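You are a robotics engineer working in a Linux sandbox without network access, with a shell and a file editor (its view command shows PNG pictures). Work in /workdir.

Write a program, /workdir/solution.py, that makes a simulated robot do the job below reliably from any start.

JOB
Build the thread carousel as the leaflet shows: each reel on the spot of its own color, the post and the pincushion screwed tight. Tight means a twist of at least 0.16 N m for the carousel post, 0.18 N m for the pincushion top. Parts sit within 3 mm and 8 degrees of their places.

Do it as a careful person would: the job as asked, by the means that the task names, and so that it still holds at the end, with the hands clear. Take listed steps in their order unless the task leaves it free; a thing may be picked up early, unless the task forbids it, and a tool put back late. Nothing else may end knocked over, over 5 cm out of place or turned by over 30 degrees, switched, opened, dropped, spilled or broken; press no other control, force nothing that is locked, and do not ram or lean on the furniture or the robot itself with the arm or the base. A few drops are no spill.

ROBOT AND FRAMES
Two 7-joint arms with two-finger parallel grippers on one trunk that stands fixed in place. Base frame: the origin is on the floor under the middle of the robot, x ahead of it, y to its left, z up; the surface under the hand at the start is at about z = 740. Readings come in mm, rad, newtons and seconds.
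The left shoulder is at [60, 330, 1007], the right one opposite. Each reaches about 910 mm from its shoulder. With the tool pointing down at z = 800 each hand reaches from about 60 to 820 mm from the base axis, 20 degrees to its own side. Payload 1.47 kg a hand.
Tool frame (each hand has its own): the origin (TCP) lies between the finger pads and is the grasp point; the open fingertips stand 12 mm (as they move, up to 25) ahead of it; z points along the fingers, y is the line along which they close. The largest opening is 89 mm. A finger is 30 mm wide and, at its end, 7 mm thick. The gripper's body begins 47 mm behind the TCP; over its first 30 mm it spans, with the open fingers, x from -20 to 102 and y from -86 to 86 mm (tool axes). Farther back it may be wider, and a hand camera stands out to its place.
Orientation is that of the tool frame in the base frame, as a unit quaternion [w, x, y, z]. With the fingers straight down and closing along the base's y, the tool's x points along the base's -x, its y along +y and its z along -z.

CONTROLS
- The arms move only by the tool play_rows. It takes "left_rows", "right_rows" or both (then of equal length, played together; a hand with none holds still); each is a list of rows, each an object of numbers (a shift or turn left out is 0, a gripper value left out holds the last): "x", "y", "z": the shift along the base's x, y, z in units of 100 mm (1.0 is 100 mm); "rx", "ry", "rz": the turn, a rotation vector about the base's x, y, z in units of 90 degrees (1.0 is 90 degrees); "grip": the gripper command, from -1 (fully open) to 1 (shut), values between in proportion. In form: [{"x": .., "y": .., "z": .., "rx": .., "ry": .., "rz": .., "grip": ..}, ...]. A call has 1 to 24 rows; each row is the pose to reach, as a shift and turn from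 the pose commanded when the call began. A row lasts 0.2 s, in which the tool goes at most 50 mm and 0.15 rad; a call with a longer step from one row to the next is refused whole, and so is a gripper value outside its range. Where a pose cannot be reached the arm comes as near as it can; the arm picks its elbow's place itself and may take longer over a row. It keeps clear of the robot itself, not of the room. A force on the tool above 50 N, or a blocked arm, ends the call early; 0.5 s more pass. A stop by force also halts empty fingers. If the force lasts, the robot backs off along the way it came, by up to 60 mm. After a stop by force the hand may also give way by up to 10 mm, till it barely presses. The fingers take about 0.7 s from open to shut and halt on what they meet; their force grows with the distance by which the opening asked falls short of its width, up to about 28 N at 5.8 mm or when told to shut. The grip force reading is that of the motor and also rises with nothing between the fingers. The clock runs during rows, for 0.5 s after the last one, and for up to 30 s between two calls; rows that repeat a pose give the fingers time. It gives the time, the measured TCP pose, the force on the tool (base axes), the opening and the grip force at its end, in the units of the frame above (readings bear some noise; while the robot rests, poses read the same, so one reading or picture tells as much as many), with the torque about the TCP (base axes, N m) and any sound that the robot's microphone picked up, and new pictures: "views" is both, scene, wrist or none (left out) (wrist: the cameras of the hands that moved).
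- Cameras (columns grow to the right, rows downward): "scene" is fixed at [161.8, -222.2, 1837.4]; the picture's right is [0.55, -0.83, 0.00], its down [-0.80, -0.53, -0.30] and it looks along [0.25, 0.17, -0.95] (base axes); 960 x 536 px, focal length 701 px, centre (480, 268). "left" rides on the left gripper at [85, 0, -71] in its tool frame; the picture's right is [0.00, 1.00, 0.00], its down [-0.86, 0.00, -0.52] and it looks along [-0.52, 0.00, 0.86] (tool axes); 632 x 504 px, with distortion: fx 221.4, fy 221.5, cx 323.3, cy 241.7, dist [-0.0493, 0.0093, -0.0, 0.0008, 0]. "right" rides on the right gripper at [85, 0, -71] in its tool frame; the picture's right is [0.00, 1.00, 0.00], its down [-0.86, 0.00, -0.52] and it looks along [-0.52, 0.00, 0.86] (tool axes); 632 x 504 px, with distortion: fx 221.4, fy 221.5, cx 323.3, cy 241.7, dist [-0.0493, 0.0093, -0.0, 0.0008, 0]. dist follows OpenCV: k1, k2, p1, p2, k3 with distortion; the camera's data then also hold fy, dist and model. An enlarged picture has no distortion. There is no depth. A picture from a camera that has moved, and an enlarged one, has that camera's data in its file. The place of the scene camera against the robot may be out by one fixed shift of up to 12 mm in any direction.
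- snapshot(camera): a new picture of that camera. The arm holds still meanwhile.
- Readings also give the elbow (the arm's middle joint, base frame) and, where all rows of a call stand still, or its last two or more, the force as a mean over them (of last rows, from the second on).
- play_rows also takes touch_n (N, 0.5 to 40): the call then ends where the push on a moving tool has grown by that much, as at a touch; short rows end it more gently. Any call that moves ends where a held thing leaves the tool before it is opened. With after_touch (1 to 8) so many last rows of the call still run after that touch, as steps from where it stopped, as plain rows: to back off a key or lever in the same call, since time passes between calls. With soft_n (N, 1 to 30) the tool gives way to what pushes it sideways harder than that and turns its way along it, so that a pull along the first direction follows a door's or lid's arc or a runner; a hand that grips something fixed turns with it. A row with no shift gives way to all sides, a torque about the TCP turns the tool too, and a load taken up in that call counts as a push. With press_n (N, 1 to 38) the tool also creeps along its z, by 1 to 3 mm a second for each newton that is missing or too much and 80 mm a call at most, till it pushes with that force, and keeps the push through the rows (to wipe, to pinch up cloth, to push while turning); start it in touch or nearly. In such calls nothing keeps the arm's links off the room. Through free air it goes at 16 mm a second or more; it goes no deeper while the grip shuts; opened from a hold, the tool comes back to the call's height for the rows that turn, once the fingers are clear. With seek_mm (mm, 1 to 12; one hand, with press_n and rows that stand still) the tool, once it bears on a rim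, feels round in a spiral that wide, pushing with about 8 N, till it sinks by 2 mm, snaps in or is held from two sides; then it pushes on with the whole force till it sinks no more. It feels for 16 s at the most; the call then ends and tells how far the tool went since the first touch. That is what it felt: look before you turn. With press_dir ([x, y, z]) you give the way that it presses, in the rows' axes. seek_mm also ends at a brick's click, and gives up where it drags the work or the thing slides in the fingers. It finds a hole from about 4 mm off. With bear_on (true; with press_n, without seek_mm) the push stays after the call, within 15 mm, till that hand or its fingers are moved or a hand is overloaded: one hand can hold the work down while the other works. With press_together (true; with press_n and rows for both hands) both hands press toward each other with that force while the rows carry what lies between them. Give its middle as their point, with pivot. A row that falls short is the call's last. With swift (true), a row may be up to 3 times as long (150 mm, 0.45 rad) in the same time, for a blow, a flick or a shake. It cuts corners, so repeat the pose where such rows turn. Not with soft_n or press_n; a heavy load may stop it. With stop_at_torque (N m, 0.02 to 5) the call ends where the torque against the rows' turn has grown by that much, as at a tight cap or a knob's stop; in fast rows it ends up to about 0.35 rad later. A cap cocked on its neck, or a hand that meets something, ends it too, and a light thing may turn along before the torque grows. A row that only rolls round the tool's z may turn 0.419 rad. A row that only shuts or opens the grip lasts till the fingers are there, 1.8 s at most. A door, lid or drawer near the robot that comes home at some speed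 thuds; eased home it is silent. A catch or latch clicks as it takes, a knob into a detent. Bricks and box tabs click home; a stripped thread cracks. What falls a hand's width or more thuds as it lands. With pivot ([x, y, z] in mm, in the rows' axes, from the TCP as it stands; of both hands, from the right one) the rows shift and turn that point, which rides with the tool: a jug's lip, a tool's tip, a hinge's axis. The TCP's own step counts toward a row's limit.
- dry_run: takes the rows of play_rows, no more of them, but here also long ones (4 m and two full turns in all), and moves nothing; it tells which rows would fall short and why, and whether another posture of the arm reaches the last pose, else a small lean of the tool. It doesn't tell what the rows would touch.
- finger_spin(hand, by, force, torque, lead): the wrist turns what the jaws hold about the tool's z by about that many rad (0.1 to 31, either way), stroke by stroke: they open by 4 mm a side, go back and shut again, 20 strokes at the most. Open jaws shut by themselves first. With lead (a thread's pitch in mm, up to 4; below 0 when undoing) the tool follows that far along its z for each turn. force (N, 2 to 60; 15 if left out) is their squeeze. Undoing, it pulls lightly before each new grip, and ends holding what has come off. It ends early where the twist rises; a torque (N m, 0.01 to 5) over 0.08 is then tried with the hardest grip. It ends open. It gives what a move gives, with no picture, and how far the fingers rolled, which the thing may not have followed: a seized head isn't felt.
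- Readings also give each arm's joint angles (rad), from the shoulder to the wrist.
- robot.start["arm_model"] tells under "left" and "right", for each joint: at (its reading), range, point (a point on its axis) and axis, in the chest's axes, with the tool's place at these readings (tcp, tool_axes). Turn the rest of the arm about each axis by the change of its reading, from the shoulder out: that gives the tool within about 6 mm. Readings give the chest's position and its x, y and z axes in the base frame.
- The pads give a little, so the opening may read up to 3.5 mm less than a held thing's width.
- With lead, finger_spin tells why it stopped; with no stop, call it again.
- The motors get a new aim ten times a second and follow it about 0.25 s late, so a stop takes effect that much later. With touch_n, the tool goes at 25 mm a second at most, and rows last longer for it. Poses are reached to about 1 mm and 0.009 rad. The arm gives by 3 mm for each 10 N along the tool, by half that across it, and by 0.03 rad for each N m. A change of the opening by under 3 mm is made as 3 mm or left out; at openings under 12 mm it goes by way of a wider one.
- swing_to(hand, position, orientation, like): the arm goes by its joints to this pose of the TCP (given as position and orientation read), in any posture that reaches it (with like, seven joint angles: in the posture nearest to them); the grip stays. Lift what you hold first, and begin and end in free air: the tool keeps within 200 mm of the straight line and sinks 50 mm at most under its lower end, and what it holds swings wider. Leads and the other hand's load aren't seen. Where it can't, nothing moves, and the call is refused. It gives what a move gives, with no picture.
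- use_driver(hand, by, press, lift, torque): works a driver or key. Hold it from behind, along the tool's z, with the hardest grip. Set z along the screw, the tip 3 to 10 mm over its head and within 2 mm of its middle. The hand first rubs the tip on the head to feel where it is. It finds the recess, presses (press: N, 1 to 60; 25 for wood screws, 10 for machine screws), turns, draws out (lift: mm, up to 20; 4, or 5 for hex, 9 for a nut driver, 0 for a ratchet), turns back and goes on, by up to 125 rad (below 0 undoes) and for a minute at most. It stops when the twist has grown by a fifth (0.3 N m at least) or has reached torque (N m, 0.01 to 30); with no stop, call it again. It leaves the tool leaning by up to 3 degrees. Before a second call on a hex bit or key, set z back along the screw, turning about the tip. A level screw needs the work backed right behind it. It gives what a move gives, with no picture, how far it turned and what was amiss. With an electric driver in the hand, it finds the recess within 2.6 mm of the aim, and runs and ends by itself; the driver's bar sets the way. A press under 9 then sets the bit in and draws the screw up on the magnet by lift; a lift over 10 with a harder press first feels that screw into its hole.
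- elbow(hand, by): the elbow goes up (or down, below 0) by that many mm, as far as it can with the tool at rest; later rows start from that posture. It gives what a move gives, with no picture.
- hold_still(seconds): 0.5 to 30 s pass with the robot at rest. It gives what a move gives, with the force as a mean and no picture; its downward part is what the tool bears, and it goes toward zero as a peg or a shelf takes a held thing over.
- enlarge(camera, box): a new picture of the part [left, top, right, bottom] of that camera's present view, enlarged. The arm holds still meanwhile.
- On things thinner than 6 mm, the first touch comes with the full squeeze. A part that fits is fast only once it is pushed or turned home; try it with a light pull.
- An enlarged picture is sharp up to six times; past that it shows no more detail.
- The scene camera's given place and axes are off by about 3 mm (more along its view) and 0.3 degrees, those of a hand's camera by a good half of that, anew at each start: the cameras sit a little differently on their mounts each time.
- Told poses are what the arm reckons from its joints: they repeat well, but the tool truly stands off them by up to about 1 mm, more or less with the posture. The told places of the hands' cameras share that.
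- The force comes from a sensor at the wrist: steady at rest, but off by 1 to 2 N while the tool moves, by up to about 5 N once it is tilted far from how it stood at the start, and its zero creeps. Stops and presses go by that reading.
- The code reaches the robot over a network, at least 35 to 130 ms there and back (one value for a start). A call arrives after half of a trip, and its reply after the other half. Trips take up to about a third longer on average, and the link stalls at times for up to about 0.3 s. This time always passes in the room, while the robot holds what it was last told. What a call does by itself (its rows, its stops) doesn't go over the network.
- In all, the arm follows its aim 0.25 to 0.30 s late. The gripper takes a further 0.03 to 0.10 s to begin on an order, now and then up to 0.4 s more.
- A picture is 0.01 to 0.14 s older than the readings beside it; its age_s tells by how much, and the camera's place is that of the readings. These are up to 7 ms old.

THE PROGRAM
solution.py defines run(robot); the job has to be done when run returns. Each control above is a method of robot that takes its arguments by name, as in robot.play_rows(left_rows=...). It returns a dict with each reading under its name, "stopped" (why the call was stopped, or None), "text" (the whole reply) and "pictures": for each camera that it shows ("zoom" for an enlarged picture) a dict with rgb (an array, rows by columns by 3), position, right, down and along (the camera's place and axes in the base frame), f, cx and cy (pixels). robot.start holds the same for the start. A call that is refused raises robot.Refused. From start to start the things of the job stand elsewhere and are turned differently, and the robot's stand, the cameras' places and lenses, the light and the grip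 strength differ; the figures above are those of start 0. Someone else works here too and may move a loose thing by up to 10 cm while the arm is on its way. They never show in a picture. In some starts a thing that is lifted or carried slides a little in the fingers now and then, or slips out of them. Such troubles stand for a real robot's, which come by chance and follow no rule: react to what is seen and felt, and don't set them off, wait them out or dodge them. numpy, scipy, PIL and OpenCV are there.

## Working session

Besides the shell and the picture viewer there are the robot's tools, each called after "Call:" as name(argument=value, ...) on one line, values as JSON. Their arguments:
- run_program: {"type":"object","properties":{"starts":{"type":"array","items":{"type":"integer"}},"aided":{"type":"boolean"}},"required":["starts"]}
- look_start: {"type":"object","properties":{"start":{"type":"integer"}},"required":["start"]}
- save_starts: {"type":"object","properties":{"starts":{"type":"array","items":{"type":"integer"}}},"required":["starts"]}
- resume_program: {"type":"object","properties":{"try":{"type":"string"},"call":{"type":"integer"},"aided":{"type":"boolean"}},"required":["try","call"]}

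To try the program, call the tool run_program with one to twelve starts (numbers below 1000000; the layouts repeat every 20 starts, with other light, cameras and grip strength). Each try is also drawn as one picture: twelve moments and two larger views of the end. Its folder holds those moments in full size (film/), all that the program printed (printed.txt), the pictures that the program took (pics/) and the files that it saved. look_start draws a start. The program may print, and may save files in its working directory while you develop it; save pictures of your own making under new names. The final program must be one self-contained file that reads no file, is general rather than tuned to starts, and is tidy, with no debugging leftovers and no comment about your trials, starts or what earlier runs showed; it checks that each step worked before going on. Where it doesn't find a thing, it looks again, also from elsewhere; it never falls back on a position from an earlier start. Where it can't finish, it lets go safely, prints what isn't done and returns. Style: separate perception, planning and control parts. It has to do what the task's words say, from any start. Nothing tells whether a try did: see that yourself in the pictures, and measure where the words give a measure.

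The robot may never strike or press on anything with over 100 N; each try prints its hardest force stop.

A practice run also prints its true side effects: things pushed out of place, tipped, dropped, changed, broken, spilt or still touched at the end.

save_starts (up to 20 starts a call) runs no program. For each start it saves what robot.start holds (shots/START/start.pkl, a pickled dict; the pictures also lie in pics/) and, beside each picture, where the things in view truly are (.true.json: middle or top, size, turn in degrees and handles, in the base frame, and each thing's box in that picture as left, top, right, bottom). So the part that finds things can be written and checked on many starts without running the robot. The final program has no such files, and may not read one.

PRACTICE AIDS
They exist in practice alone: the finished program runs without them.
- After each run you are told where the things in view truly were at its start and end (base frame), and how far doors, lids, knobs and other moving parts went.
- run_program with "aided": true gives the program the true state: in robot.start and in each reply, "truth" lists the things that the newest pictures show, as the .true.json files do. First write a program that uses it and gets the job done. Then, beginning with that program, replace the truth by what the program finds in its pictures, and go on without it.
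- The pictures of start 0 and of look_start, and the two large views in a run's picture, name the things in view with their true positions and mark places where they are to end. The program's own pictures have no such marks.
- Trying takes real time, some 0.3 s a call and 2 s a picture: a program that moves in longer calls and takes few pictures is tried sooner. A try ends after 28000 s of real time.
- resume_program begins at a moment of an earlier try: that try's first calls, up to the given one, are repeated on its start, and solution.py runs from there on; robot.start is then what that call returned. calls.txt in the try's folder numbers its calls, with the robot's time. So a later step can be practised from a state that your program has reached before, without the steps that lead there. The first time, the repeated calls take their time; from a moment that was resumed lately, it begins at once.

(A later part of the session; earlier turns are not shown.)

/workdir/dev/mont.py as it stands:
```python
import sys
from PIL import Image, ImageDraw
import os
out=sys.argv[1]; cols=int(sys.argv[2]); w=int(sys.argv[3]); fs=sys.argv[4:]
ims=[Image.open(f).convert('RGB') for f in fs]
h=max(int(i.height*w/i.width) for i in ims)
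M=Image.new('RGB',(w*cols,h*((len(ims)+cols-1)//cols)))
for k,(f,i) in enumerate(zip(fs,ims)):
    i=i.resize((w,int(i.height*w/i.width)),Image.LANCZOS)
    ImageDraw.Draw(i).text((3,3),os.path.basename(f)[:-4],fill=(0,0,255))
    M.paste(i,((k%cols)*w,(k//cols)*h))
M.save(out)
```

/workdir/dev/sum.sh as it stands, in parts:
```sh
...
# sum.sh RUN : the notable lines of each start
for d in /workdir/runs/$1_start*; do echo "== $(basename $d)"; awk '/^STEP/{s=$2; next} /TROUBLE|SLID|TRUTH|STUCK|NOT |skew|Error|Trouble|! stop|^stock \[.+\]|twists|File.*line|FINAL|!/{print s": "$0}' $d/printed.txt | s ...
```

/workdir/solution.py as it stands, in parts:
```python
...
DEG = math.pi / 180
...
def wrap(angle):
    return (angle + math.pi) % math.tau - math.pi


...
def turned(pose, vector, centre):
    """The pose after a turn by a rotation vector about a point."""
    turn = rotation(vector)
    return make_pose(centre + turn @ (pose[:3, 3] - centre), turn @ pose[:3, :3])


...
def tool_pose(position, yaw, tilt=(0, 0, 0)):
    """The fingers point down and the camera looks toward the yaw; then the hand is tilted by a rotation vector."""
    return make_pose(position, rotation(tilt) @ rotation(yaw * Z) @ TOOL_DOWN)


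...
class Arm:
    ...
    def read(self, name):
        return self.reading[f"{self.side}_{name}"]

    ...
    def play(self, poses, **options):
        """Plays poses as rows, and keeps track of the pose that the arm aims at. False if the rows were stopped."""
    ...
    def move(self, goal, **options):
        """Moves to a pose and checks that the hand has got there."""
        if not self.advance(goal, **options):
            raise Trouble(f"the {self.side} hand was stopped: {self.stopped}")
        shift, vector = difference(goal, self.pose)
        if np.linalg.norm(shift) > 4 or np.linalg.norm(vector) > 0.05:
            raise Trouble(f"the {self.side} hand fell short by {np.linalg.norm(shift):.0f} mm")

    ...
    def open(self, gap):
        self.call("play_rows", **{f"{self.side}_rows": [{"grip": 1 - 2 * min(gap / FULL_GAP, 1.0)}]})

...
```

```bash
cd /workdir; cat > dev/p9.py <<'EOF'
np.set_printoptions(precision=2, suppress=True, linewidth=200)
def setup(robot):
    robot.start["pictures"] = {**robot.snapshot(camera="left")["pictures"], **robot.snapshot(camera="right")["pictures"]}
    arm, eye = Arm(robot, "left"), Arm(robot, "right")
    eye.move(tool_pose([420, -330, 1000], -20 * DEG))
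    for yaw in np.arange(-20, 80, 3):
        eye.move(tool_pose([420, -330, 1000], yaw * DEG))
        T = robot.snapshot(camera="right")["truth"]
        print(yaw, [t["name"][:5] for t in T])
        if any("post" in t["name"] for t in T) and any("cush" in t["name"] for t in T): break
    return arm, eye
def run(robot):
    arm, eye = setup(robot)
    def show(tag):
        T = robot.snapshot(camera="right")["truth"]
        print(tag, arm.read("ft_force")[2], arm.read("position")[2], " ".join("%s%d" % (t["name"].split()[-1][:3], t.get("yaw")) for t in T if "yaw" in t))
    show("start"); start = arm.aim; axis = np.array([474.5, 49.5, 0])
    print([t for t in robot.snapshot(camera="right")["truth"] if "reel" not in t["name"]][-4:])
    for k in range(1, 9):
        arm.play([turned(start, -(0.05 * k) * Z, axis)] * 2); show(arm.read("torque")[2])
    arm.open(71); show("open")
    print(" " * 3000)
EOF
cat src/*.py dev/p9.py > solution.py
```

```text
(no output)
```

Call:
resume_program(try="020_start7", call=621, aided=true)

```text
start 7: the program crashed; ended at 847 s after 66 calls; force stops 0; side effects: car cushion is still touched; picture: runs/026_start7/film.png
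truly, at the start (base frame, mm): quilting thread reel middle [392.0, 265.0, 763.0], turned 9.0 degrees; quilting thread reel middle [606.0, 262.0, 763.0], turned -134.0 degrees; quilting thread reel middle [644.0, -77.0, 763.0], turned -18.0 degrees; quilting thread reel middle [307.0, 276.0, 763.0], turned -56.0 degrees; quilting thread reel middle [385.0, 193.0, 763.0], turned -103.0 degrees; quilting thread reel middle [435.0, 425.0, 763.0], turned 75.0 degrees; quilting thread reel middle [369.0, 325.0, 763.0], turned -35.0 degrees; quilting thread reel middle [508.0, 401.0, 763.0], turned 164.0 degrees; upper tier middle [465.0, -137.0, 751.0], turned 2.0 degrees; brass thimble middle [614.0, -126.0, 751.0], turned 159.0 degrees; wound bobbin middle [369.0, -432.0, 746.0], turned -6.0 degrees; wound bobbin middle [729.0, -184.0, 746.0], turned 151.0 degrees; brass thimble middle [331.0, -43.0, 751.0], turned -137.0 degrees; wound bobbin middle [426.0, -286.0, 746.0], turned 179.0 degrees; wound bobbin middle [633.0, 16.0, 746.0], turned -88.0 degrees; ribbon roll middle [346.0, -157.0, 750.0], turned 0.0 degrees
truly, at the end (base frame, mm): quilting thread reel middle [400.0, 50.0, 787.0], turned 93.0 degrees; quilting thread reel middle [422.0, -3.0, 787.0], turned 179.0 degrees; quilting thread reel middle [474.0, -24.0, 787.0], turned -102.0 degrees; quilting thread reel middle [526.0, -2.0, 787.0], turned -119.0 degrees; quilting thread reel middle [549.0, 50.0, 787.0], turned -7.0 degrees; quilting thread reel middle [526.0, 102.0, 787.0], turned 75.0 degrees; quilting thread reel middle [475.0, 124.0, 787.0], turned -12.0 degrees; quilting thread reel middle [422.0, 102.0, 787.0], turned 67.0 degrees; upper tier middle [474.0, 50.0, 860.0], turned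 -30.0 degrees; brass thimble middle [429.0, 49.0, 867.0], turned -178.0 degrees; wound bobbin middle [452.0, 11.0, 862.0], turned 55.0 degrees; wound bobbin middle [496.0, 11.0, 862.0], turned 163.0 degrees; brass thimble middle [518.0, 50.0, 867.0], turned -100.0 degrees; wound bobbin middle [497.0, 88.0, 862.0], turned 179.0 degrees; wound bobbin middle [452.0, 88.0, 862.0], turned -64.0 degrees; ribbon roll middle [475.0, 50.0, 881.0], turned 36.0 degrees
ound', 'brass', 'wound', 'wound', 'ribbo']
37 ['quilt', 'quilt', 'quilt', 'quilt', 'quilt', 'quilt', 'quilt', 'quilt', 'upper', 'brass', 'wound', 'wound', 'brass', 'wound', 'wound', 'ribbo']
40 ['quilt', 'quilt', 'quilt', 'quilt', 'quilt', 'quilt', 'quilt', 'quilt', 'upper', 'brass', 'wound', 'wound', 'brass', 'wound', 'wound', 'ribbo']
43 ['quilt', 'quilt', 'quilt', 'quilt', 'quilt', 'quilt', 'quilt', 'quilt', 'upper', 'brass', 'wound', 'wound', 'brass', 'wound', 'wound', 'ribbo']
46 ['quilt', 'quilt', 'quilt', 'quilt', 'quilt', 'quilt', 'quilt', 'quilt', 'upper', 'brass', 'wound', 'wound', 'brass', 'wound', 'wound', 'ribbo']
49 ['quilt', 'quilt', 'quilt', 'quilt', 'quilt', 'quilt', 'quilt', 'quilt', 'upper', 'brass', 'wound', 'wound', 'brass', 'wound', 'wound', 'ribbo']
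52 ['quilt', 'quilt', 'quilt', 'quilt', 'quilt', 'quilt', 'quilt', 'quilt', 'upper', 'brass', 'wound', 'wound', 'brass', 'wound', 'wound', 'ribbo']
55 ['quilt', 'quilt', 'quilt', 'quilt', 'quilt', 'quilt', 'quilt', 'quilt', 'upper', 'brass', 'wound', 'wound', 'brass', 'wound', 'wound', 'ribbo']
58 ['quilt', 'quilt', 'quilt', 'quilt', 'quilt', 'quilt', 'quilt', 'quilt', 'upper', 'brass', 'wound', 'wound', 'brass', 'wound', 'wound', 'ribbo']
61 ['quilt', 'quilt', 'quilt', 'quilt', 'quilt', 'quilt', 'quilt', 'quilt', 'upper', 'brass', 'wound', 'wound', 'brass', 'wound', 'wound', 'ribbo']
64 ['quilt', 'quilt', 'quilt', 'quilt', 'quilt', 'quilt', 'quilt', 'quilt', 'upper', 'brass', 'wound', 'wound', 'brass', 'wound', 'wound', 'ribbo']
67 ['quilt', 'quilt', 'quilt', 'quilt', 'quilt', 'quilt', 'quilt', 'quilt', 'upper', 'brass', 'wound', 'wound', 'brass', 'wound', 'wound', 'ribbo']
70 ['quilt', 'quilt', 'quilt', 'quilt', 'quilt', 'quilt', 'quilt', 'quilt', 'upper', 'brass', 'wound', 'wound', 'brass', 'wound', 'wound', 'ribbo']
Traceback (most recent call last):
  File "solution.py", line 1808, in run
    arm, eye = setup(robot)
               ~~~~~^^^^^^^
  File "solution.py", line 1802, in setup
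    eye.move(tool_pose([420, -330, 1000], yaw * DEG))
    ~~~~~~~~^^^^^^^^^^^^^^^^^^^^^^^^^^^^^^^^^^^^^^^^^
  File "solution.py", line 1266, in move
    raise Trouble(f"the {self.side} hand fell short by {np.linalg.norm(shift):.0f} mm")
<run_path>.Trouble: the right hand fell short by 1 mm
```

```bash
cd /workdir; tail -15 runs/026_start7/printed.txt | cut -c1-800 | sed 's/  */ /g'
```

```text
70 ['quilt', 'quilt', 'quilt', 'quilt', 'quilt', 'quilt', 'quilt', 'quilt', 'upper', 'brass', 'wound', 'wound', 'brass', 'wound', 'wound', 'ribbo']
Traceback (most recent call last):
 File "solution.py", line 1808, in run
 arm, eye = setup(robot)
 ~~~~~^^^^^^^
 File "solution.py", line 1802, in setup
 eye.move(tool_pose([420, -330, 1000], yaw * DEG))
 ~~~~~~~~^^^^^^^^^^^^^^^^^^^^^^^^^^^^^^^^^^^^^^^^^
 File "solution.py", line 1266, in move
 raise Trouble(f"the {self.side} hand fell short by {np.linalg.norm(shift):.0f} mm")
<run_path>.Trouble: the right hand fell short by 1 mm
```

```bash
cd /workdir; head -3 runs/026_start7/printed.txt | cut -c1-200; ls runs/026_start7/pics | head -12; python dev/mont.py tmp/m.png 3 420 $(ls runs/026_start7/pics/*right.png | sed -n '2p;8p;20p')
```

```text
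-20 ['quilt', 'quilt', 'quilt', 'quilt', 'quilt', 'quilt', 'quilt', 'quilt', 'upper', 'brass', 'wound', 'wound', 'brass', 'wound', 'wound', 'ribbo']
-17 ['quilt', 'quilt', 'quilt', 'quilt', 'quilt', 'quilt', 'quilt', 'quilt', 'upper', 'brass', 'wound', 'wound', 'brass', 'wound', 'wound', 'ribbo']
-14 ['quilt', 'quilt', 'quilt', 'quilt', 'quilt', 'quilt', 'quilt', 'quilt', 'upper', 'brass', 'wound', 'wound', 'brass', 'wound', 'wound', 'ribbo']
672_left.json
672_left.png
673_right.json
673_right.png
676_right.json
676_right.png
678_right.json
678_right.png
680_right.json
680_right.png
682_right.json
682_right.png
```

View /workdir/tmp/m.png

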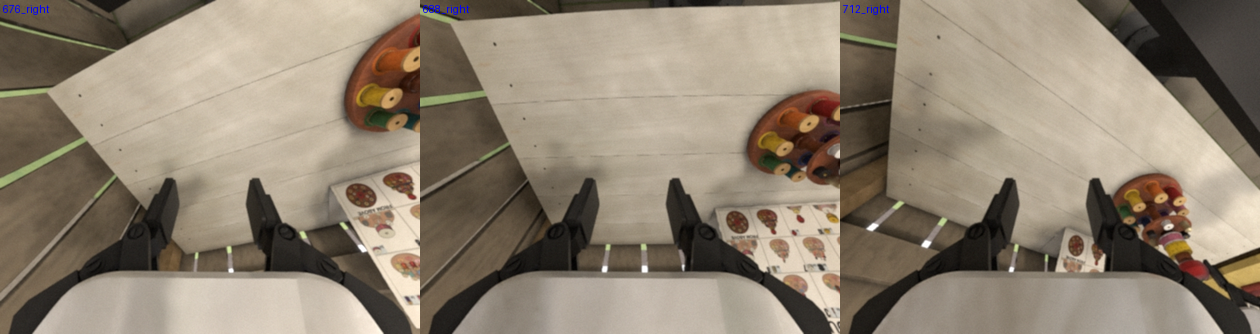

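```bash
cd /workdir; python - <<'EOF'
s=open('dev/p9.py').read()
s=s.replace("-20 * DEG))\n    for yaw in np.arange(-20, 80, 3):","-90 * DEG))\n    for yaw in np.arange(-90, -19, 4):").replace('print(yaw, [t["name"][:5] for t in T])','print(yaw, "".join(t["name"].split()[-1][0] for t in T))')
open('dev/p9.py','w').write(s)
EOF
cat src/*.py dev/p9.py > solution.py
```

```text
(no output)
```

Call:
resume_program(try="020_start7", call=621, aided=true)

```text
start 7: the program ran to its end; ended at 840 s after 59 calls; force stops 0; side effects: none; picture: runs/027_start7/film.png
truly, at the start (base frame, mm): quilting thread reel middle [392.0, 265.0, 763.0], turned 9.0 degrees; quilting thread reel middle [606.0, 262.0, 763.0], turned -134.0 degrees; quilting thread reel middle [644.0, -77.0, 763.0], turned -18.0 degrees; quilting thread reel middle [307.0, 276.0, 763.0], turned -56.0 degrees; quilting thread reel middle [385.0, 193.0, 763.0], turned -103.0 degrees; quilting thread reel middle [435.0, 425.0, 763.0], turned 75.0 degrees; quilting thread reel middle [369.0, 325.0, 763.0], turned -35.0 degrees; quilting thread reel middle [508.0, 401.0, 763.0], turned 164.0 degrees; upper tier middle [465.0, -137.0, 751.0], turned 2.0 degrees; brass thimble middle [614.0, -126.0, 751.0], turned 159.0 degrees; wound bobbin middle [369.0, -432.0, 746.0], turned -6.0 degrees; wound bobbin middle [729.0, -184.0, 746.0], turned 151.0 degrees; brass thimble middle [331.0, -43.0, 751.0], turned -137.0 degrees; wound bobbin middle [426.0, -286.0, 746.0], turned 179.0 degrees; wound bobbin middle [633.0, 16.0, 746.0], turned -88.0 degrees; ribbon roll middle [346.0, -157.0, 750.0], turned 0.0 degrees
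truly, at the end (base frame, mm): quilting thread reel middle [400.0, 50.0, 787.0], turned 93.0 degrees; quilting thread reel middle [422.0, -3.0, 787.0], turned 179.0 degrees; quilting thread reel middle [474.0, -24.0, 787.0], turned -102.0 degrees; quilting thread reel middle [526.0, -2.0, 787.0], turned -119.0 degrees; quilting thread reel middle [549.0, 50.0, 787.0], turned -7.0 degrees; quilting thread reel middle [527.0, 102.0, 787.0], turned 75.0 degrees; quilting thread reel middle [475.0, 124.0, 787.0], turned -13.0 degrees; quilting thread reel middle [422.0, 102.0, 787.0], turned 67.0 degrees; upper tier middle [475.0, 50.0, 860.0], turned -31.0 degrees; brass thimble middle [430.0, 51.0, 867.0], turned -179.0 degrees; wound bobbin middle [451.0, 12.0, 862.0], turned 53.0 degrees; wound bobbin middle [496.0, 11.0, 862.0], turned 161.0 degrees; brass thimble middle [518.0, 49.0, 867.0], turned -102.0 degrees; wound bobbin middle [498.0, 88.0, 862.0], turned 178.0 degrees; wound bobbin middle [453.0, 89.0, 862.0], turned -65.0 degrees; ribbon roll middle [475.0, 50.0, 881.0], turned 35.0 degrees
```

```bash
cd /workdir; cat runs/027_start7/printed.txt | cut -c1-700 | sed 's/  */ /g' | grep -v "^\[" | head -40
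```

```text
-90 rrrrrrrrttbbtbbr
-86 rrrrrrrrttbbtbbr
-82 rrrrrrrrttbbtbbr
-78 rrrrrrrrttbbtbbr
-74 rrrrrrrrttbbtbbr
-70 rrrrrrrrttbbtbbr
-66 rrrrrrrrttbbtbbr
-62 rrrrrrrrttbbtbbr
-58 rrrrrrrrttbbtbbr
-54 rrrrrrrrttbbtbbr
-50 rrrrrrrrttbbtbbr
-46 rrrrrrrrttbbtbbr
-42 rrrrrrrrttbbtbbr
-38 rrrrrrrrttbbtbbr
-34 rrrrrrrrttbbtbbr
-30 rrrrrrrrttbbtbbr
-26 rrrrrrrrttbbtbbr
-22 rrrrrrrrttbbtbbr
start 0.4 955.0 ree93 ree179 ree-102 ree-119 ree-7 ree75 ree-12 ree67 tie-30 thi-178 bob55 bob163 thi-100 bob179 bob-64 rol36
0.21 0.3 955.1 ree93 ree179 ree-102 ree-119 ree-7 ree75 ree-12 ree67 tie-30 thi-178 bob55 bob163 thi-100 bob179 bob-64 rol36
0.23 0.1 955.0 ree93 ree179 ree-102 ree-119 ree-7 ree75 ree-12 ree67 tie-30 thi-178 bob55 bob163 thi-100 bob179 bob-64 rol36
0.29 0.1 955.0 ree93 ree179 ree-102 ree-119 ree-7 ree75 ree-12 ree67 tie-31 thi-179 bob53 bob161 thi-102 bob178 bob-65 rol35
0.31 -0.1 955.0 ree93 ree179 ree-102 ree-119 ree-7 ree75 ree-12 ree67 tie-31 thi-179 bob53 bob161 thi-102 bob178 bob-65 rol35
0.37 0.1 955.0 ree93 ree179 ree-102 ree-119 ree-7 ree75 ree-12 ree67 tie-31 thi-179 bob53 bob161 thi-102 bob178 bob-65 rol35
0.47 0.2 955.0 ree93 ree179 ree-102 ree-119 ree-7 ree75 ree-13 ree67 tie-32 thi-179 bob53 bob161 thi-102 bob178 bob-65 rol35
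0.52 0.0 955.0 ree93 ree179 ree-102 ree-119 ree-7 ree75 ree-13 ree67 tie-32 thi-179 bob53 bob161 thi-102 bob178 bob-65 rol34
0.59 0.0 955.0 ree93 ree179 ree-102 ree-119 ree-7 ree75 ree-13 ree67 tie-32 thi-180 bob53 bob161 thi-102 bob178 bob-65 rol34
open 0.0 955.0 ree93 ree179 ree-102 ree-119 ree-7 ree75 ree-13 ree67 tie-31 thi-179 bob53 bob161 thi-102 bob178 bob-65 rol35
 
```

```bash
cd /workdir; ls runs/025_start7/pics/*left.png | wc -l; python - <<'EOF'
import glob,cv2,numpy as np
fs=sorted(glob.glob('runs/025_start7/pics/*left.png'))
ims=[]
for i in (1,2,3,5,7,9,12,15):
    im=cv2.imread(fs[i])[120:400,190:460]
    im=cv2.resize(im,None,fx=1.4,fy=1.4,interpolation=cv2.INTER_CUBIC); cv2.putText(im,str(i),(5,20),0,0.7,(255,0,0),2); ims.append(im)
cv2.imwrite('tmp/m.png',np.vstack([np.hstack(ims[:4]),np.hstack(ims[4:])]))
EOF
```

```text
18
```

View /workdir/tmp/m.png

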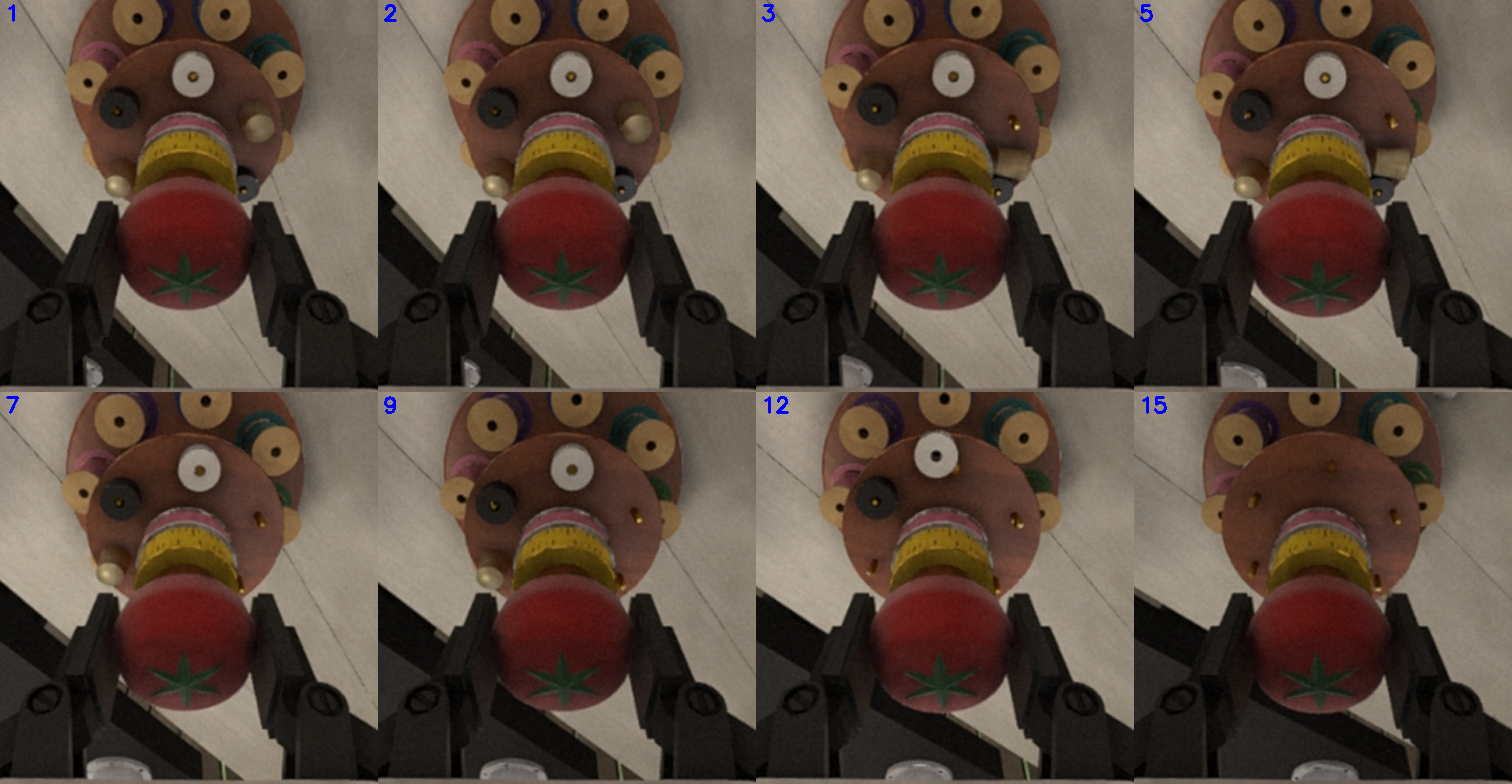

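```bash
cd /workdir; for s in 6 7; do awk '/^STEP 18/{p=1} p' runs/020_start$s/printed.txt | sed 's/  */ /g' | cut -c1-170 | head -32; done; grep -h "   !" runs/0[12]*/printed.txt | sed 's/[0-9.]\+//g' | cut -c1-120 | sort | uniq -c | sort -rn | head
```

```text
STEP 18 pincushion t=672.4
 pick pincushion left 72 0 75.6
 settle pincushion v139 [334.71 369.42 739.81] [ 0.42 -1.59 -0.19] -0.0 0.82 0.65
 grip 53.3 [0.3, -0.4, -0.2] [-0.18, -0.243, 0.044, 2.927, 0.026, 0.457, -2.046]
 held v140 [0.23 0.77 0.1 ] 0.85 0.56
 settle base v141 [424.4 50.52 739.95] [-0.53 0.25 -0.05] -0.1 0.90 0.59
 settle post v142 [424.4 50.42 763.95] [ 0.04 -0.12 0. ] 0.0 1.00 0.86
 held v143 [-0.75 0.47 0.02] 0.41 0.60
 SLID [ 0.5 0.26 -1.45] [-1.97 -0.46 -0.15] 0.80
 TRUTH ribbon roll true-new [ -8.65 -4.55 -87.76] true-old [ -9.21 -4.51 -86.31] tilt 0 est 2.0 0.1
 above [ 0.27 0.43 15.29]
 in [0.09 0.21 3.49] [-0.5, 0.5, 0.4] 52.9 True
 stroke [424.8, 50.0, 957.7] 52.9 [0.8, -0.7, 0.0] [0.09, 0.08, -0.03]
 stroke [424.4, 50.1, 956.9] 53.3 [1.5, -1.3, 0.2] [0.33, 0.19, -0.02]
 stroke [424.3, 50.3, 956.3] 53.3 [1.3, -0.5, 2.6] [0.1, 0.05, 0.03]
 stroke [423.8, 50.0, 954.6] 52.9 [0.7, -0.2, -0.1] [0.09, 0.08, -0.03]
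 ! stop 761.5 stopped in row 5 (left hand): the torque grew by the amount asked; the commanded pose is now the measured one
 stroke stop [424.6, 50.3, 955.0] [0.08, 0.08, -0.18] 1.731
 twists [0. 0.26 0.25 0.28 0.26 0.28 0.27] idle 0.0
 settle pincushion v144 [424.2 50.84 910.95] [-0.2 0.41 -0. ] -0.0 0.60 0.63
 settle base v146 [424.27 51.06 739.94] [-0.13 0.54 -0.06] -0.1 0.80 0.46
 settle upper tier v147 [424.58 50.93 848.92] [ 0.09 -0.15 -0.01] -5.7 0.63 0.55
FINAL skew -6.084177621057222
NOT DONE []
 
STEP 18 pincushion t=716.9
 pick pincushion left 60 0 75.6
 settle pincushion v157 [500.05 265.55 739.88] [-0.23 0.35 -0.12] 0.0 0.77 0.58
 grip 52.9 [-0.4, 0.4, 0.4] [0.248, 0.241, -0.099, 2.339, 0.042, 0.564, -1.984]
 held v158 [-0.05 -0.09 0.39] 0.83 0.56
 settle base v159 [474.31 49.33 739.91] [-0.57 -0.36 -0.09] -0.1 0.97 0.55
 settle post v160 [474.47 49.41 763.91] [ 0.26 -0.13 0. ] 0.0 0.97 0.96
 held v161 [-0.19 -0.13 -0.23] 0.84 0.58
 above [ 0.21 0.25 14.61]
 in [ 0.1 -0.02 3.01] [0.0, 0.1, 0.8] 52.9 True
 stroke [475.0, 49.9, 957.6] 53.3 [0.6, 0.5, 2.8] [0.0, -0.01, 0.02]
 stroke [474.7, 49.9, 956.2] 52.9 [-0.6, 0.7, 2.6] [-0.04, -0.08, -0.04]
 stroke [475.1, 49.7, 955.0] 52.9 [2.2, 1.4, 0.1] [-0.04, -0.11, 0.02]
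 stroke [475.0, 49.8, 954.5] 53.3 [1.5, 2.0, -0.2] [-0.02, -0.12, 0.01]
 ! stop 807.4 stopped in row 5 (left hand): the torque grew by the amount asked; the commanded pose is now the measured one
 stroke stop [474.4, 49.3, 955.3] [-0.1, -0.12, -0.08] 1.749
 twists [0. 0.06 0.2 0.27 0.28] idle 0.0
 settle pincushion v162 [474.22 49.66 910.91] [-0.26 0.25 -0. ] -0.0 0.76 0.68
 settle base v164 [473.96 49.31 739.85] [-0.35 -0.02 -0.15] -0.1 0.80 0.46
 settle upper tier v165 [473.69 49.72 848.84] [-0.13 0.34 -0.01] -2.3 0.63 0.64
FINAL skew -2.2598541117042954
NOT DONE []
 
     27    ! stop  stopped in row  (right hand): it sank and bears again, or is held from two sides; the commanded pose is now t
     13    !  {'the right tool went since the first touch': [-, -, -]}
     13    !  {'the right tool went since the first touch': [-, , -]}
      7    ! stop  stopped in row  (left hand): the torque grew by the amount asked; the commanded pose is now the measured one
      5    !  {'the right tool went since the first touch': [, -, -]}
      4    !  {'hardest press of base, trunk or arm so far': ' N', 'stops so far': }
      3    ! stop  stopped in row  (right hand): the arm was blocked; the commanded pose is now the measured one
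      3    ! stop  stopped in row  (left hand): it sank and bears again, or is held from two sides; the commanded pose is now th
      3    !  {'the right tool went since the first touch': [-, -, ]}
      3    !  {'the right tool went since the first touch': [, , -]}
```

```bash
cd /workdir; cat > dev/p9.py <<'EOF'
np.set_printoptions(precision=2, suppress=True, linewidth=200)
def run(robot):
    def state():
        T = robot.snapshot(camera="left")["truth"]
        return [t["yaw"] for t in T if "reel" in t["name"]][:1] + [t["yaw"] for t in T if "tier" in t["name"] or "ribbon" in t["name"]] + [t["yaw"] for t in T if "bobbin" in t["name"]]
    last = state(); angle = 0; print(last)
    for step, count in ((0.02, 6), (-0.02, 20), (0.02, 21), (-0.02, 20), (0.02, 21)):
        line = ""
        for k in range(count):
            r = robot.play_rows(left_rows=[{"rz": -step / (math.pi / 2)}]); angle += step
            line += " %d" % round(100 * r["left_torque"][2])
            now = state()
            if len(now) != len(last) or np.abs(wrap((np.array(now) - last) * DEG)).max() > 2.5 * DEG:
                line += " [%.2f %s]" % (angle, " ".join("%d" % v for v in now)); last = now
            extra = [k for k in r if "sound" in k or "hear" in k]
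            if extra: line += str([r[k] for k in extra])
        print(line, "|", round(angle, 2), r["left_ft_force"], r["left_torque"])
    robot.play_rows(left_rows=[{"grip": -0.6}])
    print(" " * 3000)
EOF
cat src/*.py dev/p9.py > solution.py
```

```text
(no output)
```

Call:
resume_program(try="020_start7", call=621, aided=true)

```text
start 7: the program ran to its end; ended at 891 s after 178 calls; force stops 0; side effects: car thimble0 on the floor; picture: runs/028_start7/film.png
truly, at the start (base frame, mm): quilting thread reel middle [392.0, 265.0, 763.0], turned 9.0 degrees; quilting thread reel middle [606.0, 262.0, 763.0], turned -134.0 degrees; quilting thread reel middle [644.0, -77.0, 763.0], turned -18.0 degrees; quilting thread reel middle [307.0, 276.0, 763.0], turned -56.0 degrees; quilting thread reel middle [385.0, 193.0, 763.0], turned -103.0 degrees; quilting thread reel middle [435.0, 425.0, 763.0], turned 75.0 degrees; quilting thread reel middle [369.0, 325.0, 763.0], turned -35.0 degrees; quilting thread reel middle [508.0, 401.0, 763.0], turned 164.0 degrees; upper tier middle [465.0, -137.0, 751.0], turned 2.0 degrees; brass thimble middle [614.0, -126.0, 751.0], turned 159.0 degrees; wound bobbin middle [369.0, -432.0, 746.0], turned -6.0 degrees; wound bobbin middle [729.0, -184.0, 746.0], turned 151.0 degrees; brass thimble middle [331.0, -43.0, 751.0], turned -137.0 degrees; wound bobbin middle [426.0, -286.0, 746.0], turned 179.0 degrees; wound bobbin middle [633.0, 16.0, 746.0], turned -88.0 degrees; ribbon roll middle [346.0, -157.0, 750.0], turned 0.0 degrees
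truly, at the end (base frame, mm): quilting thread reel middle [400.0, 50.0, 787.0], turned 93.0 degrees; quilting thread reel middle [422.0, -3.0, 787.0], turned 179.0 degrees; quilting thread reel middle [474.0, -24.0, 787.0], turned -102.0 degrees; quilting thread reel middle [526.0, -2.0, 787.0], turned -119.0 degrees; quilting thread reel middle [549.0, 50.0, 787.0], turned -7.0 degrees; quilting thread reel middle [527.0, 102.0, 787.0], turned 75.0 degrees; quilting thread reel middle [475.0, 124.0, 787.0], turned -13.0 degrees; quilting thread reel middle [423.0, 102.0, 787.0], turned 67.0 degrees; upper tier middle [475.0, 50.0, 860.0], turned -56.0 degrees; wound bobbin middle [438.0, 25.0, 862.0], turned 60.0 degrees; wound bobbin middle [479.0, 6.0, 862.0], turned 173.0 degrees; brass thimble middle [555.0, -72.0, 749.0], turned 158.0 degrees; wound bobbin middle [512.0, 76.0, 862.0], turned 74.0 degrees; wound bobbin middle [301.0, 235.0, 750.0], turned -110.0 degrees; ribbon roll middle [475.0, 50.0, 881.0], turned 10.0 degrees; rolled tape measure middle [475.0, 50.0, 901.0], turned 68.0 degrees
```

```bash
cd /workdir; cat runs/028_start7/printed.txt | cut -c1-900 | sed 's/  */ /g' | head -40
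```

```text
[93.0, -30.0, 36.0, 55.0, 163.0, 179.0, -64.0]
 16 20 23 23 23 29 | 0.12 [-0.9, 0.3, -0.1] [-0.07, -0.12, 0.29]
 -20 -26 -24 -21 -20 -18 -18 -16 -13 [-0.06 93 -27 39 63 171 -179 -59] -21 -21 -17 -17 -17 -14 -13 -12 -12 -12 -10 | -0.28 [-0.8, 0.6, 0.0] [-0.07, -0.15, -0.1]
 10 10 11 8 [-0.20 93 -35 31 68 164 -176 -106] 8 9 [-0.16 93 -39 27 80 164 124 -125] 9 9 11 6 [-0.08 93 -32 34 79 170 130 -81] 20 22['thud, thud'] 20 25 27 26 28 [0.06 93 -34 32 77 167 127 -84] 28 26 [0.10 93 -36 29 75 165 125 -86] 28 27 [0.14 93 -39 27 72 163 123 -88] | 0.14 [-0.5, 0.3, 0.2] [-0.08, -0.08, 0.27]
 -21 -25 -25 -22 -19 -20 -17 -8 [-0.02 93 -42 24 73 150 132 -103] -15 -14 -13 -13 -11 -11 [-0.14 93 -42 24 73 132 -103] -10 -9 -8 -8 -10 [-0.24 93 -33 33 83 175 -147 28]['thud'] -5 [-0.26 93 -44 22 81 178 -110] | -0.26 [-0.9, 0.7, 0.2] [-0.24, -0.37, -0.05]
 4 [-0.24 93 -44 22 75 85 -110] 9 10 1 [-0.18 93 -40 26 76 -171 90 -110] 17 19 18 [-0.12 93 -43 23 73 -174 87 -110] 21 21 23 [-0.06 93 -46 20 70 -178 84 -110] 23 23 26 [0.00 93 -49 17 67 -180 82 -110] 27 26 28 28 [0.08 93 -52 14 64 177 78 -110] 25 29 27 [0.14 93 -55 11 61 174 75 -110] 29 | 0.16 [-1.0, 0.8, 0.0] [-0.12, -0.12, 0.29]
 
```

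```bash
cd /workdir; cat > dev/p9.py <<'EOF'
np.set_printoptions(precision=2, suppress=True, linewidth=200)
def run(robot):
    def state():
        T = robot.snapshot(camera="left")["truth"]
        return [t["yaw"] for t in T if "reel" in t["name"]][:1] + [t["yaw"] for t in T if "tier" in t["name"]] + [t["yaw"] for t in T if "bobbin" in t["name"]]
    print(state())
    for total, rows in [(0.08, 2)] + [(-0.78, 2), (0.78, 2)] * 10:
        r = robot.play_rows(left_rows=[{"rz": -total * (k + 1) / rows / (math.pi / 2)} for k in range(rows)])
        print(total, r["left_torque"], r["left_ft_force"][2], " ".join("%d" % v for v in state()), r.get("sound", ""))
    robot.play_rows(left_rows=[{"grip": -0.6}])
    print(" " * 3000)
EOF
cat src/*.py dev/p9.py > solution.py
```

```text
(no output)
```

Call:
resume_program(try="020_start7", call=621, aided=true)

```text
start 7: the program ran to its end; ended at 833 s after 44 calls; force stops 0; side effects: none; picture: runs/029_start7/film.png
truly, at the start (base frame, mm): quilting thread reel middle [392.0, 265.0, 763.0], turned 9.0 degrees; quilting thread reel middle [606.0, 262.0, 763.0], turned -134.0 degrees; quilting thread reel middle [644.0, -77.0, 763.0], turned -18.0 degrees; quilting thread reel middle [307.0, 276.0, 763.0], turned -56.0 degrees; quilting thread reel middle [385.0, 193.0, 763.0], turned -103.0 degrees; quilting thread reel middle [435.0, 425.0, 763.0], turned 75.0 degrees; quilting thread reel middle [369.0, 325.0, 763.0], turned -35.0 degrees; quilting thread reel middle [508.0, 401.0, 763.0], turned 164.0 degrees; upper tier middle [465.0, -137.0, 751.0], turned 2.0 degrees; brass thimble middle [614.0, -126.0, 751.0], turned 159.0 degrees; wound bobbin middle [369.0, -432.0,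 746.0], turned -6.0 degrees; wound bobbin middle [729.0, -184.0, 746.0], turned 151.0 degrees; brass thimble middle [331.0, -43.0, 751.0], turned -137.0 degrees; wound bobbin middle [426.0, -286.0, 746.0], turned 179.0 degrees; wound bobbin middle [633.0, 16.0, 746.0], turned -88.0 degrees; ribbon roll middle [346.0, -157.0, 750.0], turned 0.0 degrees
truly, at the end (base frame, mm): quilting thread reel middle [400.0, 50.0, 787.0], turned 93.0 degrees; quilting thread reel middle [422.0, -3.0, 787.0], turned 179.0 degrees; quilting thread reel middle [474.0, -24.0, 787.0], turned -102.0 degrees; quilting thread reel middle [527.0, -2.0, 787.0], turned -119.0 degrees; quilting thread reel middle [549.0, 50.0, 787.0], turned -7.0 degrees; quilting thread reel middle [527.0, 102.0, 787.0], turned 75.0 degrees; quilting thread reel middle [475.0, 124.0, 787.0], turned -13.0 degrees; quilting thread reel middle [423.0, 102.0, 787.0], turned 67.0 degrees; upper tier middle [475.0, 50.0, 860.0], turned -28.0 degrees; brass thimble middle [430.0, 49.0, 867.0], turned -176.0 degrees; wound bobbin middle [454.0, 10.0, 862.0], turned 56.0 degrees; wound bobbin middle [499.0, 12.0, 862.0], turned 170.0 degrees; brass thimble middle [519.0, 53.0, 867.0], turned -89.0 degrees; wound bobbin middle [495.0, 90.0, 862.0], turned -172.0 degrees; wound bobbin middle [450.0, 88.0, 862.0], turned -60.0 degrees; ribbon roll middle [475.0, 50.0, 881.0], turned 38.0 degrees
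```

```bash
cd /workdir; cat runs/029_start7/printed.txt | cut -c1-900 | sed 's/  */ /g' | head -40
```

```text
[93.0, -30.0, 55.0, 163.0, 179.0, -64.0]
0.08 [-0.07, -0.13, 0.14] 0.4 93 -30 55 163 179 -64 
-0.78 [-0.04, -0.1, 0.01] 0.1 93 -30 55 179 -64 
0.78 [-0.03, -0.09, 0.17] 0.0 93 -30 54 163 179 -64 
-0.78 [-0.04, -0.12, -0.04] 0.0 93 -30 55 179 -64 
0.78 [-0.05, -0.12, 0.25] -0.1 93 -30 54 163 179 -64 
-0.78 [-0.09, -0.11, 0.01] 0.0 93 -30 55 179 -64 
0.78 [-0.06, -0.13, 0.18] 0.0 93 -30 54 163 179 -64 
-0.78 [-0.07, -0.13, -0.04] -0.1 93 -30 55 179 -64 
0.78 [-0.09, -0.14, 0.16] 0.0 93 -30 54 163 179 -64 
-0.78 [-0.1, -0.09, -0.01] 0.1 93 -30 54 179 -64 
0.78 [-0.08, -0.17, 0.17] 0.1 93 -30 54 163 179 -64 
-0.78 [-0.1, -0.12, -0.04] -0.2 93 -30 54 179 -64 
0.78 [-0.09, -0.1, 0.25] 0.3 93 -30 54 162 179 -64 
-0.78 [-0.07, -0.09, 0.02] 0.0 93 -30 54 179 -64 
0.78 [-0.08, -0.15, 0.13] 0.1 93 -28 56 170 -171 -59 
-0.78 [-0.07, -0.1, -0.04] 0.0 93 -28 56 -171 -59 
0.78 [-0.09, -0.11, 0.22] 0.1 93 -28 56 170 -172 -60 
-0.78 [-0.09, -0.11, 0.0] 0.1 93 -28 56 -172 -59 
0.78 [-0.07, -0.11, 0.22] 0.3 93 -28 56 170 -172 -60 
-0.78 [-0.09, -0.13, -0.03] 0.1 93 -28 56 -172 -60 
0.78 [-0.09, -0.14, 0.19] 0.1 93 -28 56 169 -172 -60 
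 
```

```bash
cd /workdir; grep -h "stroke stop" runs/019_start*/printed.txt; cat > dev/p9.py <<'EOF'
np.set_printoptions(precision=2, suppress=True, linewidth=200)
def run(robot):
    def state():
        T = robot.snapshot(camera="left")["truth"]
        return " ".join("%d" % v for v in [t["yaw"] for t in T if "reel" in t["name"]][:1] + [t["yaw"] for t in T if "tier" in t["name"]] + [t["yaw"] for t in T if "bobbin" in t["name"]])
    def turn(total, rows):
        return robot.play_rows(left_rows=[{"rz": -total * (k + 1) / rows / (math.pi / 2)} for k in range(rows)])
    print(state()); r = turn(0.08, 2)
    for cycle in range(10):
        r = turn(-0.78, 2); print(" loose", r["left_torque"][2], state(), r["left_joint angles"][6])
        t0 = r["time_s"]
        r = robot.finger_spin(hand="left", by=2.5, torque=0.24, lead=1.25)
        print(state(), r["left_joint angles"][6], round(r["time_s"] - t0, 1), r["left_position"], {k: v for k, v in r.items() if not k.startswith(("left", "right", "chest")) and k not in ("text", "pictures", "truth", "time_s")} if cycle < 2 else r["stopped"])
        back = r["left_joint angles"][6] - 1.0
        if abs(back) > 0.05: turn(back, int(abs(back) / 0.35) + 1)
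        robot.play_rows(left_rows=[{"grip": 1}])
        r = turn(0.02, 1); a = r["left_torque"][2]; r = turn(0.02, 1); b = r["left_torque"][2]; r = turn(0.02, 1); print(" check", a, b, r["left_torque"][2], end="")
    robot.play_rows(left_rows=[{"grip": -0.6}])
    print(" " * 3000)
EOF
cat src/*.py dev/p9.py > solution.py
```

```text
(no output)
```

Call:
resume_program(try="020_start7", call=621, aided=true)

```text
start 7: the program ran to its end; ended at 1001 s after 93 calls; force stops 0; side effects: none; picture: runs/030_start7/film.png
truly, at the start (base frame, mm): quilting thread reel middle [392.0, 265.0, 763.0], turned 9.0 degrees; quilting thread reel middle [606.0, 262.0, 763.0], turned -134.0 degrees; quilting thread reel middle [644.0, -77.0, 763.0], turned -18.0 degrees; quilting thread reel middle [307.0, 276.0, 763.0], turned -56.0 degrees; quilting thread reel middle [385.0, 193.0, 763.0], turned -103.0 degrees; quilting thread reel middle [435.0, 425.0, 763.0], turned 75.0 degrees; quilting thread reel middle [369.0, 325.0, 763.0], turned -35.0 degrees; quilting thread reel middle [508.0, 401.0, 763.0], turned 164.0 degrees; upper tier middle [465.0, -137.0, 751.0], turned 2.0 degrees; brass thimble middle [614.0, -126.0, 751.0], turned 159.0 degrees; wound bobbin middle [369.0, -432.0, 746.0], turned -6.0 degrees; wound bobbin middle [729.0, -184.0, 746.0], turned 151.0 degrees; brass thimble middle [331.0, -43.0, 751.0], turned -137.0 degrees; wound bobbin middle [426.0, -286.0, 746.0], turned 179.0 degrees; wound bobbin middle [633.0, 16.0, 746.0], turned -88.0 degrees; ribbon roll middle [346.0, -157.0, 750.0], turned 0.0 degrees
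truly, at the end (base frame, mm): quilting thread reel middle [400.0, 50.0, 787.0], turned 93.0 degrees; quilting thread reel middle [422.0, -3.0, 787.0], turned 179.0 degrees; quilting thread reel middle [474.0, -24.0, 787.0], turned -102.0 degrees; quilting thread reel middle [526.0, -2.0, 787.0], turned -119.0 degrees; quilting thread reel middle [549.0, 49.0, 787.0], turned -7.0 degrees; quilting thread reel middle [527.0, 102.0, 787.0], turned 75.0 degrees; quilting thread reel middle [475.0, 124.0, 787.0], turned -13.0 degrees; quilting thread reel middle [423.0, 102.0, 787.0], turned 67.0 degrees; upper tier middle [475.0, 50.0, 860.0], turned -42.0 degrees; brass thimble middle [429.0, 56.0, 867.0], turned 67.0 degrees; wound bobbin middle [445.0, 16.0, 862.0], turned 23.0 degrees; wound bobbin middle [489.0, 8.0, 862.0], turned 175.0 degrees; brass thimble middle [536.0, 153.0, 749.0], turned 13.0 degrees; wound bobbin middle [504.0, 83.0, 862.0], turned -166.0 degrees; wound bobbin middle [460.0, 92.0, 862.0], turned -165.0 degrees; ribbon roll middle [475.0, 50.0, 881.0], turned 24.0 degrees
```

```bash
cd /workdir; cat runs/030_start7/printed.txt | cut -c1-500 | sed 's/  */ /g' | head -40
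```

```text
93 -30 55 163 179 -64
 loose -0.04 93 -30 55 179 -64 2.45
93 -29 56 -180 -63 2.253 13.3 [474.5, 49.7, 955.2] {'stopped': 'the twist at the wrist rose to the torque asked for', 'fingers rolled': 0.716, 'strokes': 2}
 check 0.29 0.28 0.42 loose -0.02 93 -28 56 165 -179 -62 1.728
93 -28 57 174 -173 -60 1.669 13.7 [474.9, 49.9, 955.9] {'stopped': 'the twist at the wrist rose to the torque asked for', 'fingers rolled': 0.82, 'strokes': 2}
 check 0.27 0.27 0.28 loose -0.02 93 -27 58 174 -172 -59 1.719
93 -32 54 169 157 -57 1.616 12.7 [474.6, 49.5, 956.5] the twist at the wrist rose to the torque asked for
 check 0.42 0.5 0.52 loose 0.0 93 10 96 -149 -161 -15 1.719
93 -30 55 170 158 -56 1.56 12.5 [474.4, 49.3, 957.4] the twist at the wrist rose to the torque asked for
 check 0.26 0.35 0.46 loose 0.01 93 10 95 -150 -162 -16 1.724
93 -29 56 171 159 -55 1.609 12.5 [474.6, 49.6, 958.0] the twist at the wrist rose to the torque asked for
 check 0.29 0.27 0.28 loose 0.02 93 -30 55 170 158 -56 1.714
93 -32 54 170 155 -58 1.569 12.8 [475.0, 49.8, 958.5] the twist at the wrist rose to the torque asked for
 check 0.29 0.29 0.33 loose -0.01 93 -32 54 170 155 -57 1.716
93 -27 57 176 179 -102 1.593 13.1 [475.1, 50.0, 958.8] the twist at the wrist rose to the torque asked for
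 check 0.25 0.26 0.28 loose -0.02 93 -44 27 166 -172 -119 1.721
93 -43 28 166 -172 -119 1.506 12.4 [475.3, 50.4, 959.7] the twist at the wrist rose to the torque asked for
 check 0.26 0.44 0.46 loose -0.01 93 -42 29 167 -171 -118 1.726
93 -42 17 161 176 -167 1.524 12.7 [475.3, 50.5, 960.2] the twist at the wrist rose to the torque asked for
 check 0.28 0.28 0.46 loose 0.0 93 -40 20 163 178 -165 1.717
93 -40 25 177 -164 -163 1.185 12.1 [475.4, 50.1, 960.8] the twist at the wrist rose to the torque asked for
 check 0.27 0.29 0.28 
```

```bash
cd /workdir
cat > dev/p9.py <<'EOF'
np.set_printoptions(precision=2, suppress=True, linewidth=200)
def run(robot):
    def tier():
        T = robot.snapshot(camera="left")["truth"]
        return ([t["yaw"] for t in T if "tier" in t["name"]] + [999])[0]
    def row(**k):
        return robot.play_rows(left_rows=[k])
    def sweep(tag):
        last = tier(); angle = 0; line = tag
        for step, count in ((-0.03, 14), (0.03, 14)) * 2:
            for k in range(count):
                r = row(rz=-step / (math.pi / 2)); angle += step
                now = tier()
                if abs(now - last) >= 2: line += " [%d:%+d|%d]" % (round(100 * angle), now - last, round(100 * r["left_torque"][2]))
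                last = now
            line += " /%d" % round(100 * r["left_torque"][2])
        print(line, r["left_ft_force"], r["left_torque"][:2])
    r = row(rz=-0.04 / (math.pi / 2))
    r = row(grip=-0.6); print("open", r["left_ft_force"], r["left_torque"]); r = row(grip=1); print("shut", r["left_ft_force"], r["left_torque"])
    sweep("plain")
    def force(z):
        for _ in range(12):
            f = robot.hold_still(seconds=0.5)["left_ft_force"][2]
            if abs(f - z) < 0.8: break
            row(z=float(np.clip((f - z) * 0.002, -0.005, 0.005)))
    force(-4); sweep("pull")
    force(0); row(x=0.012); sweep("side+x")
    row(x=-0.024); sweep("side-x")
    row(x=0.012); force(5); sweep("press")
    robot.play_rows(left_rows=[{"grip": -0.6}])
    print(" " * 3000)
EOF
cat src/*.py dev/p9.py > solution.py
```

```text
(no output)
```

Call:
resume_program(try="020_start7", call=621, aided=true)

```text
start 7: the program ran to its end; ended at 1100 s after 591 calls; force stops 0; side effects: none; picture: runs/031_start7/film.png
truly, at the start (base frame, mm): quilting thread reel middle [392.0, 265.0, 763.0], turned 9.0 degrees; quilting thread reel middle [606.0, 262.0, 763.0], turned -134.0 degrees; quilting thread reel middle [644.0, -77.0, 763.0], turned -18.0 degrees; quilting thread reel middle [307.0, 276.0, 763.0], turned -56.0 degrees; quilting thread reel middle [385.0, 193.0, 763.0], turned -103.0 degrees; quilting thread reel middle [435.0, 425.0, 763.0], turned 75.0 degrees; quilting thread reel middle [369.0, 325.0, 763.0], turned -35.0 degrees; quilting thread reel middle [508.0, 401.0, 763.0], turned 164.0 degrees; upper tier middle [465.0, -137.0, 751.0], turned 2.0 degrees; brass thimble middle [614.0, -126.0, 751.0], turned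 159.0 degrees; wound bobbin middle [369.0, -432.0, 746.0], turned -6.0 degrees; wound bobbin middle [729.0, -184.0, 746.0], turned 151.0 degrees; brass thimble middle [331.0, -43.0, 751.0], turned -137.0 degrees; wound bobbin middle [426.0, -286.0, 746.0], turned 179.0 degrees; wound bobbin middle [633.0, 16.0, 746.0], turned -88.0 degrees; ribbon roll middle [346.0, -157.0, 750.0], turned 0.0 degrees
truly, at the end (base frame, mm): quilting thread reel middle [400.0, 50.0, 787.0], turned 93.0 degrees; quilting thread reel middle [421.0, -3.0, 787.0], turned 179.0 degrees; quilting thread reel middle [474.0, -24.0, 787.0], turned -102.0 degrees; quilting thread reel middle [526.0, -2.0, 787.0], turned -119.0 degrees; quilting thread reel middle [548.0, 50.0, 787.0], turned -7.0 degrees; quilting thread reel middle [526.0, 102.0, 787.0], turned 75.0 degrees; quilting thread reel middle [474.0, 124.0, 787.0], turned -11.0 degrees; quilting thread reel middle [422.0, 102.0, 787.0], turned 68.0 degrees; upper tier middle [474.0, 51.0, 860.0], turned 29.0 degrees; brass thimble middle [481.0, -3.0, 865.0], turned 35.0 degrees; wound bobbin middle [497.0, 12.0, 862.0], turned -91.0 degrees; wound bobbin middle [524.0, 74.0, 866.0], turned -51.0 degrees; brass thimble middle [442.0, 203.0, 751.0], turned -66.0 degrees; wound bobbin middle [452.0, 89.0, 862.0], turned -123.0 degrees; wound bobbin middle [429.0, 51.0, 862.0], turned 67.0 degrees; ribbon roll middle [475.0, 50.0, 881.0], turned 95.0 degrees
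```

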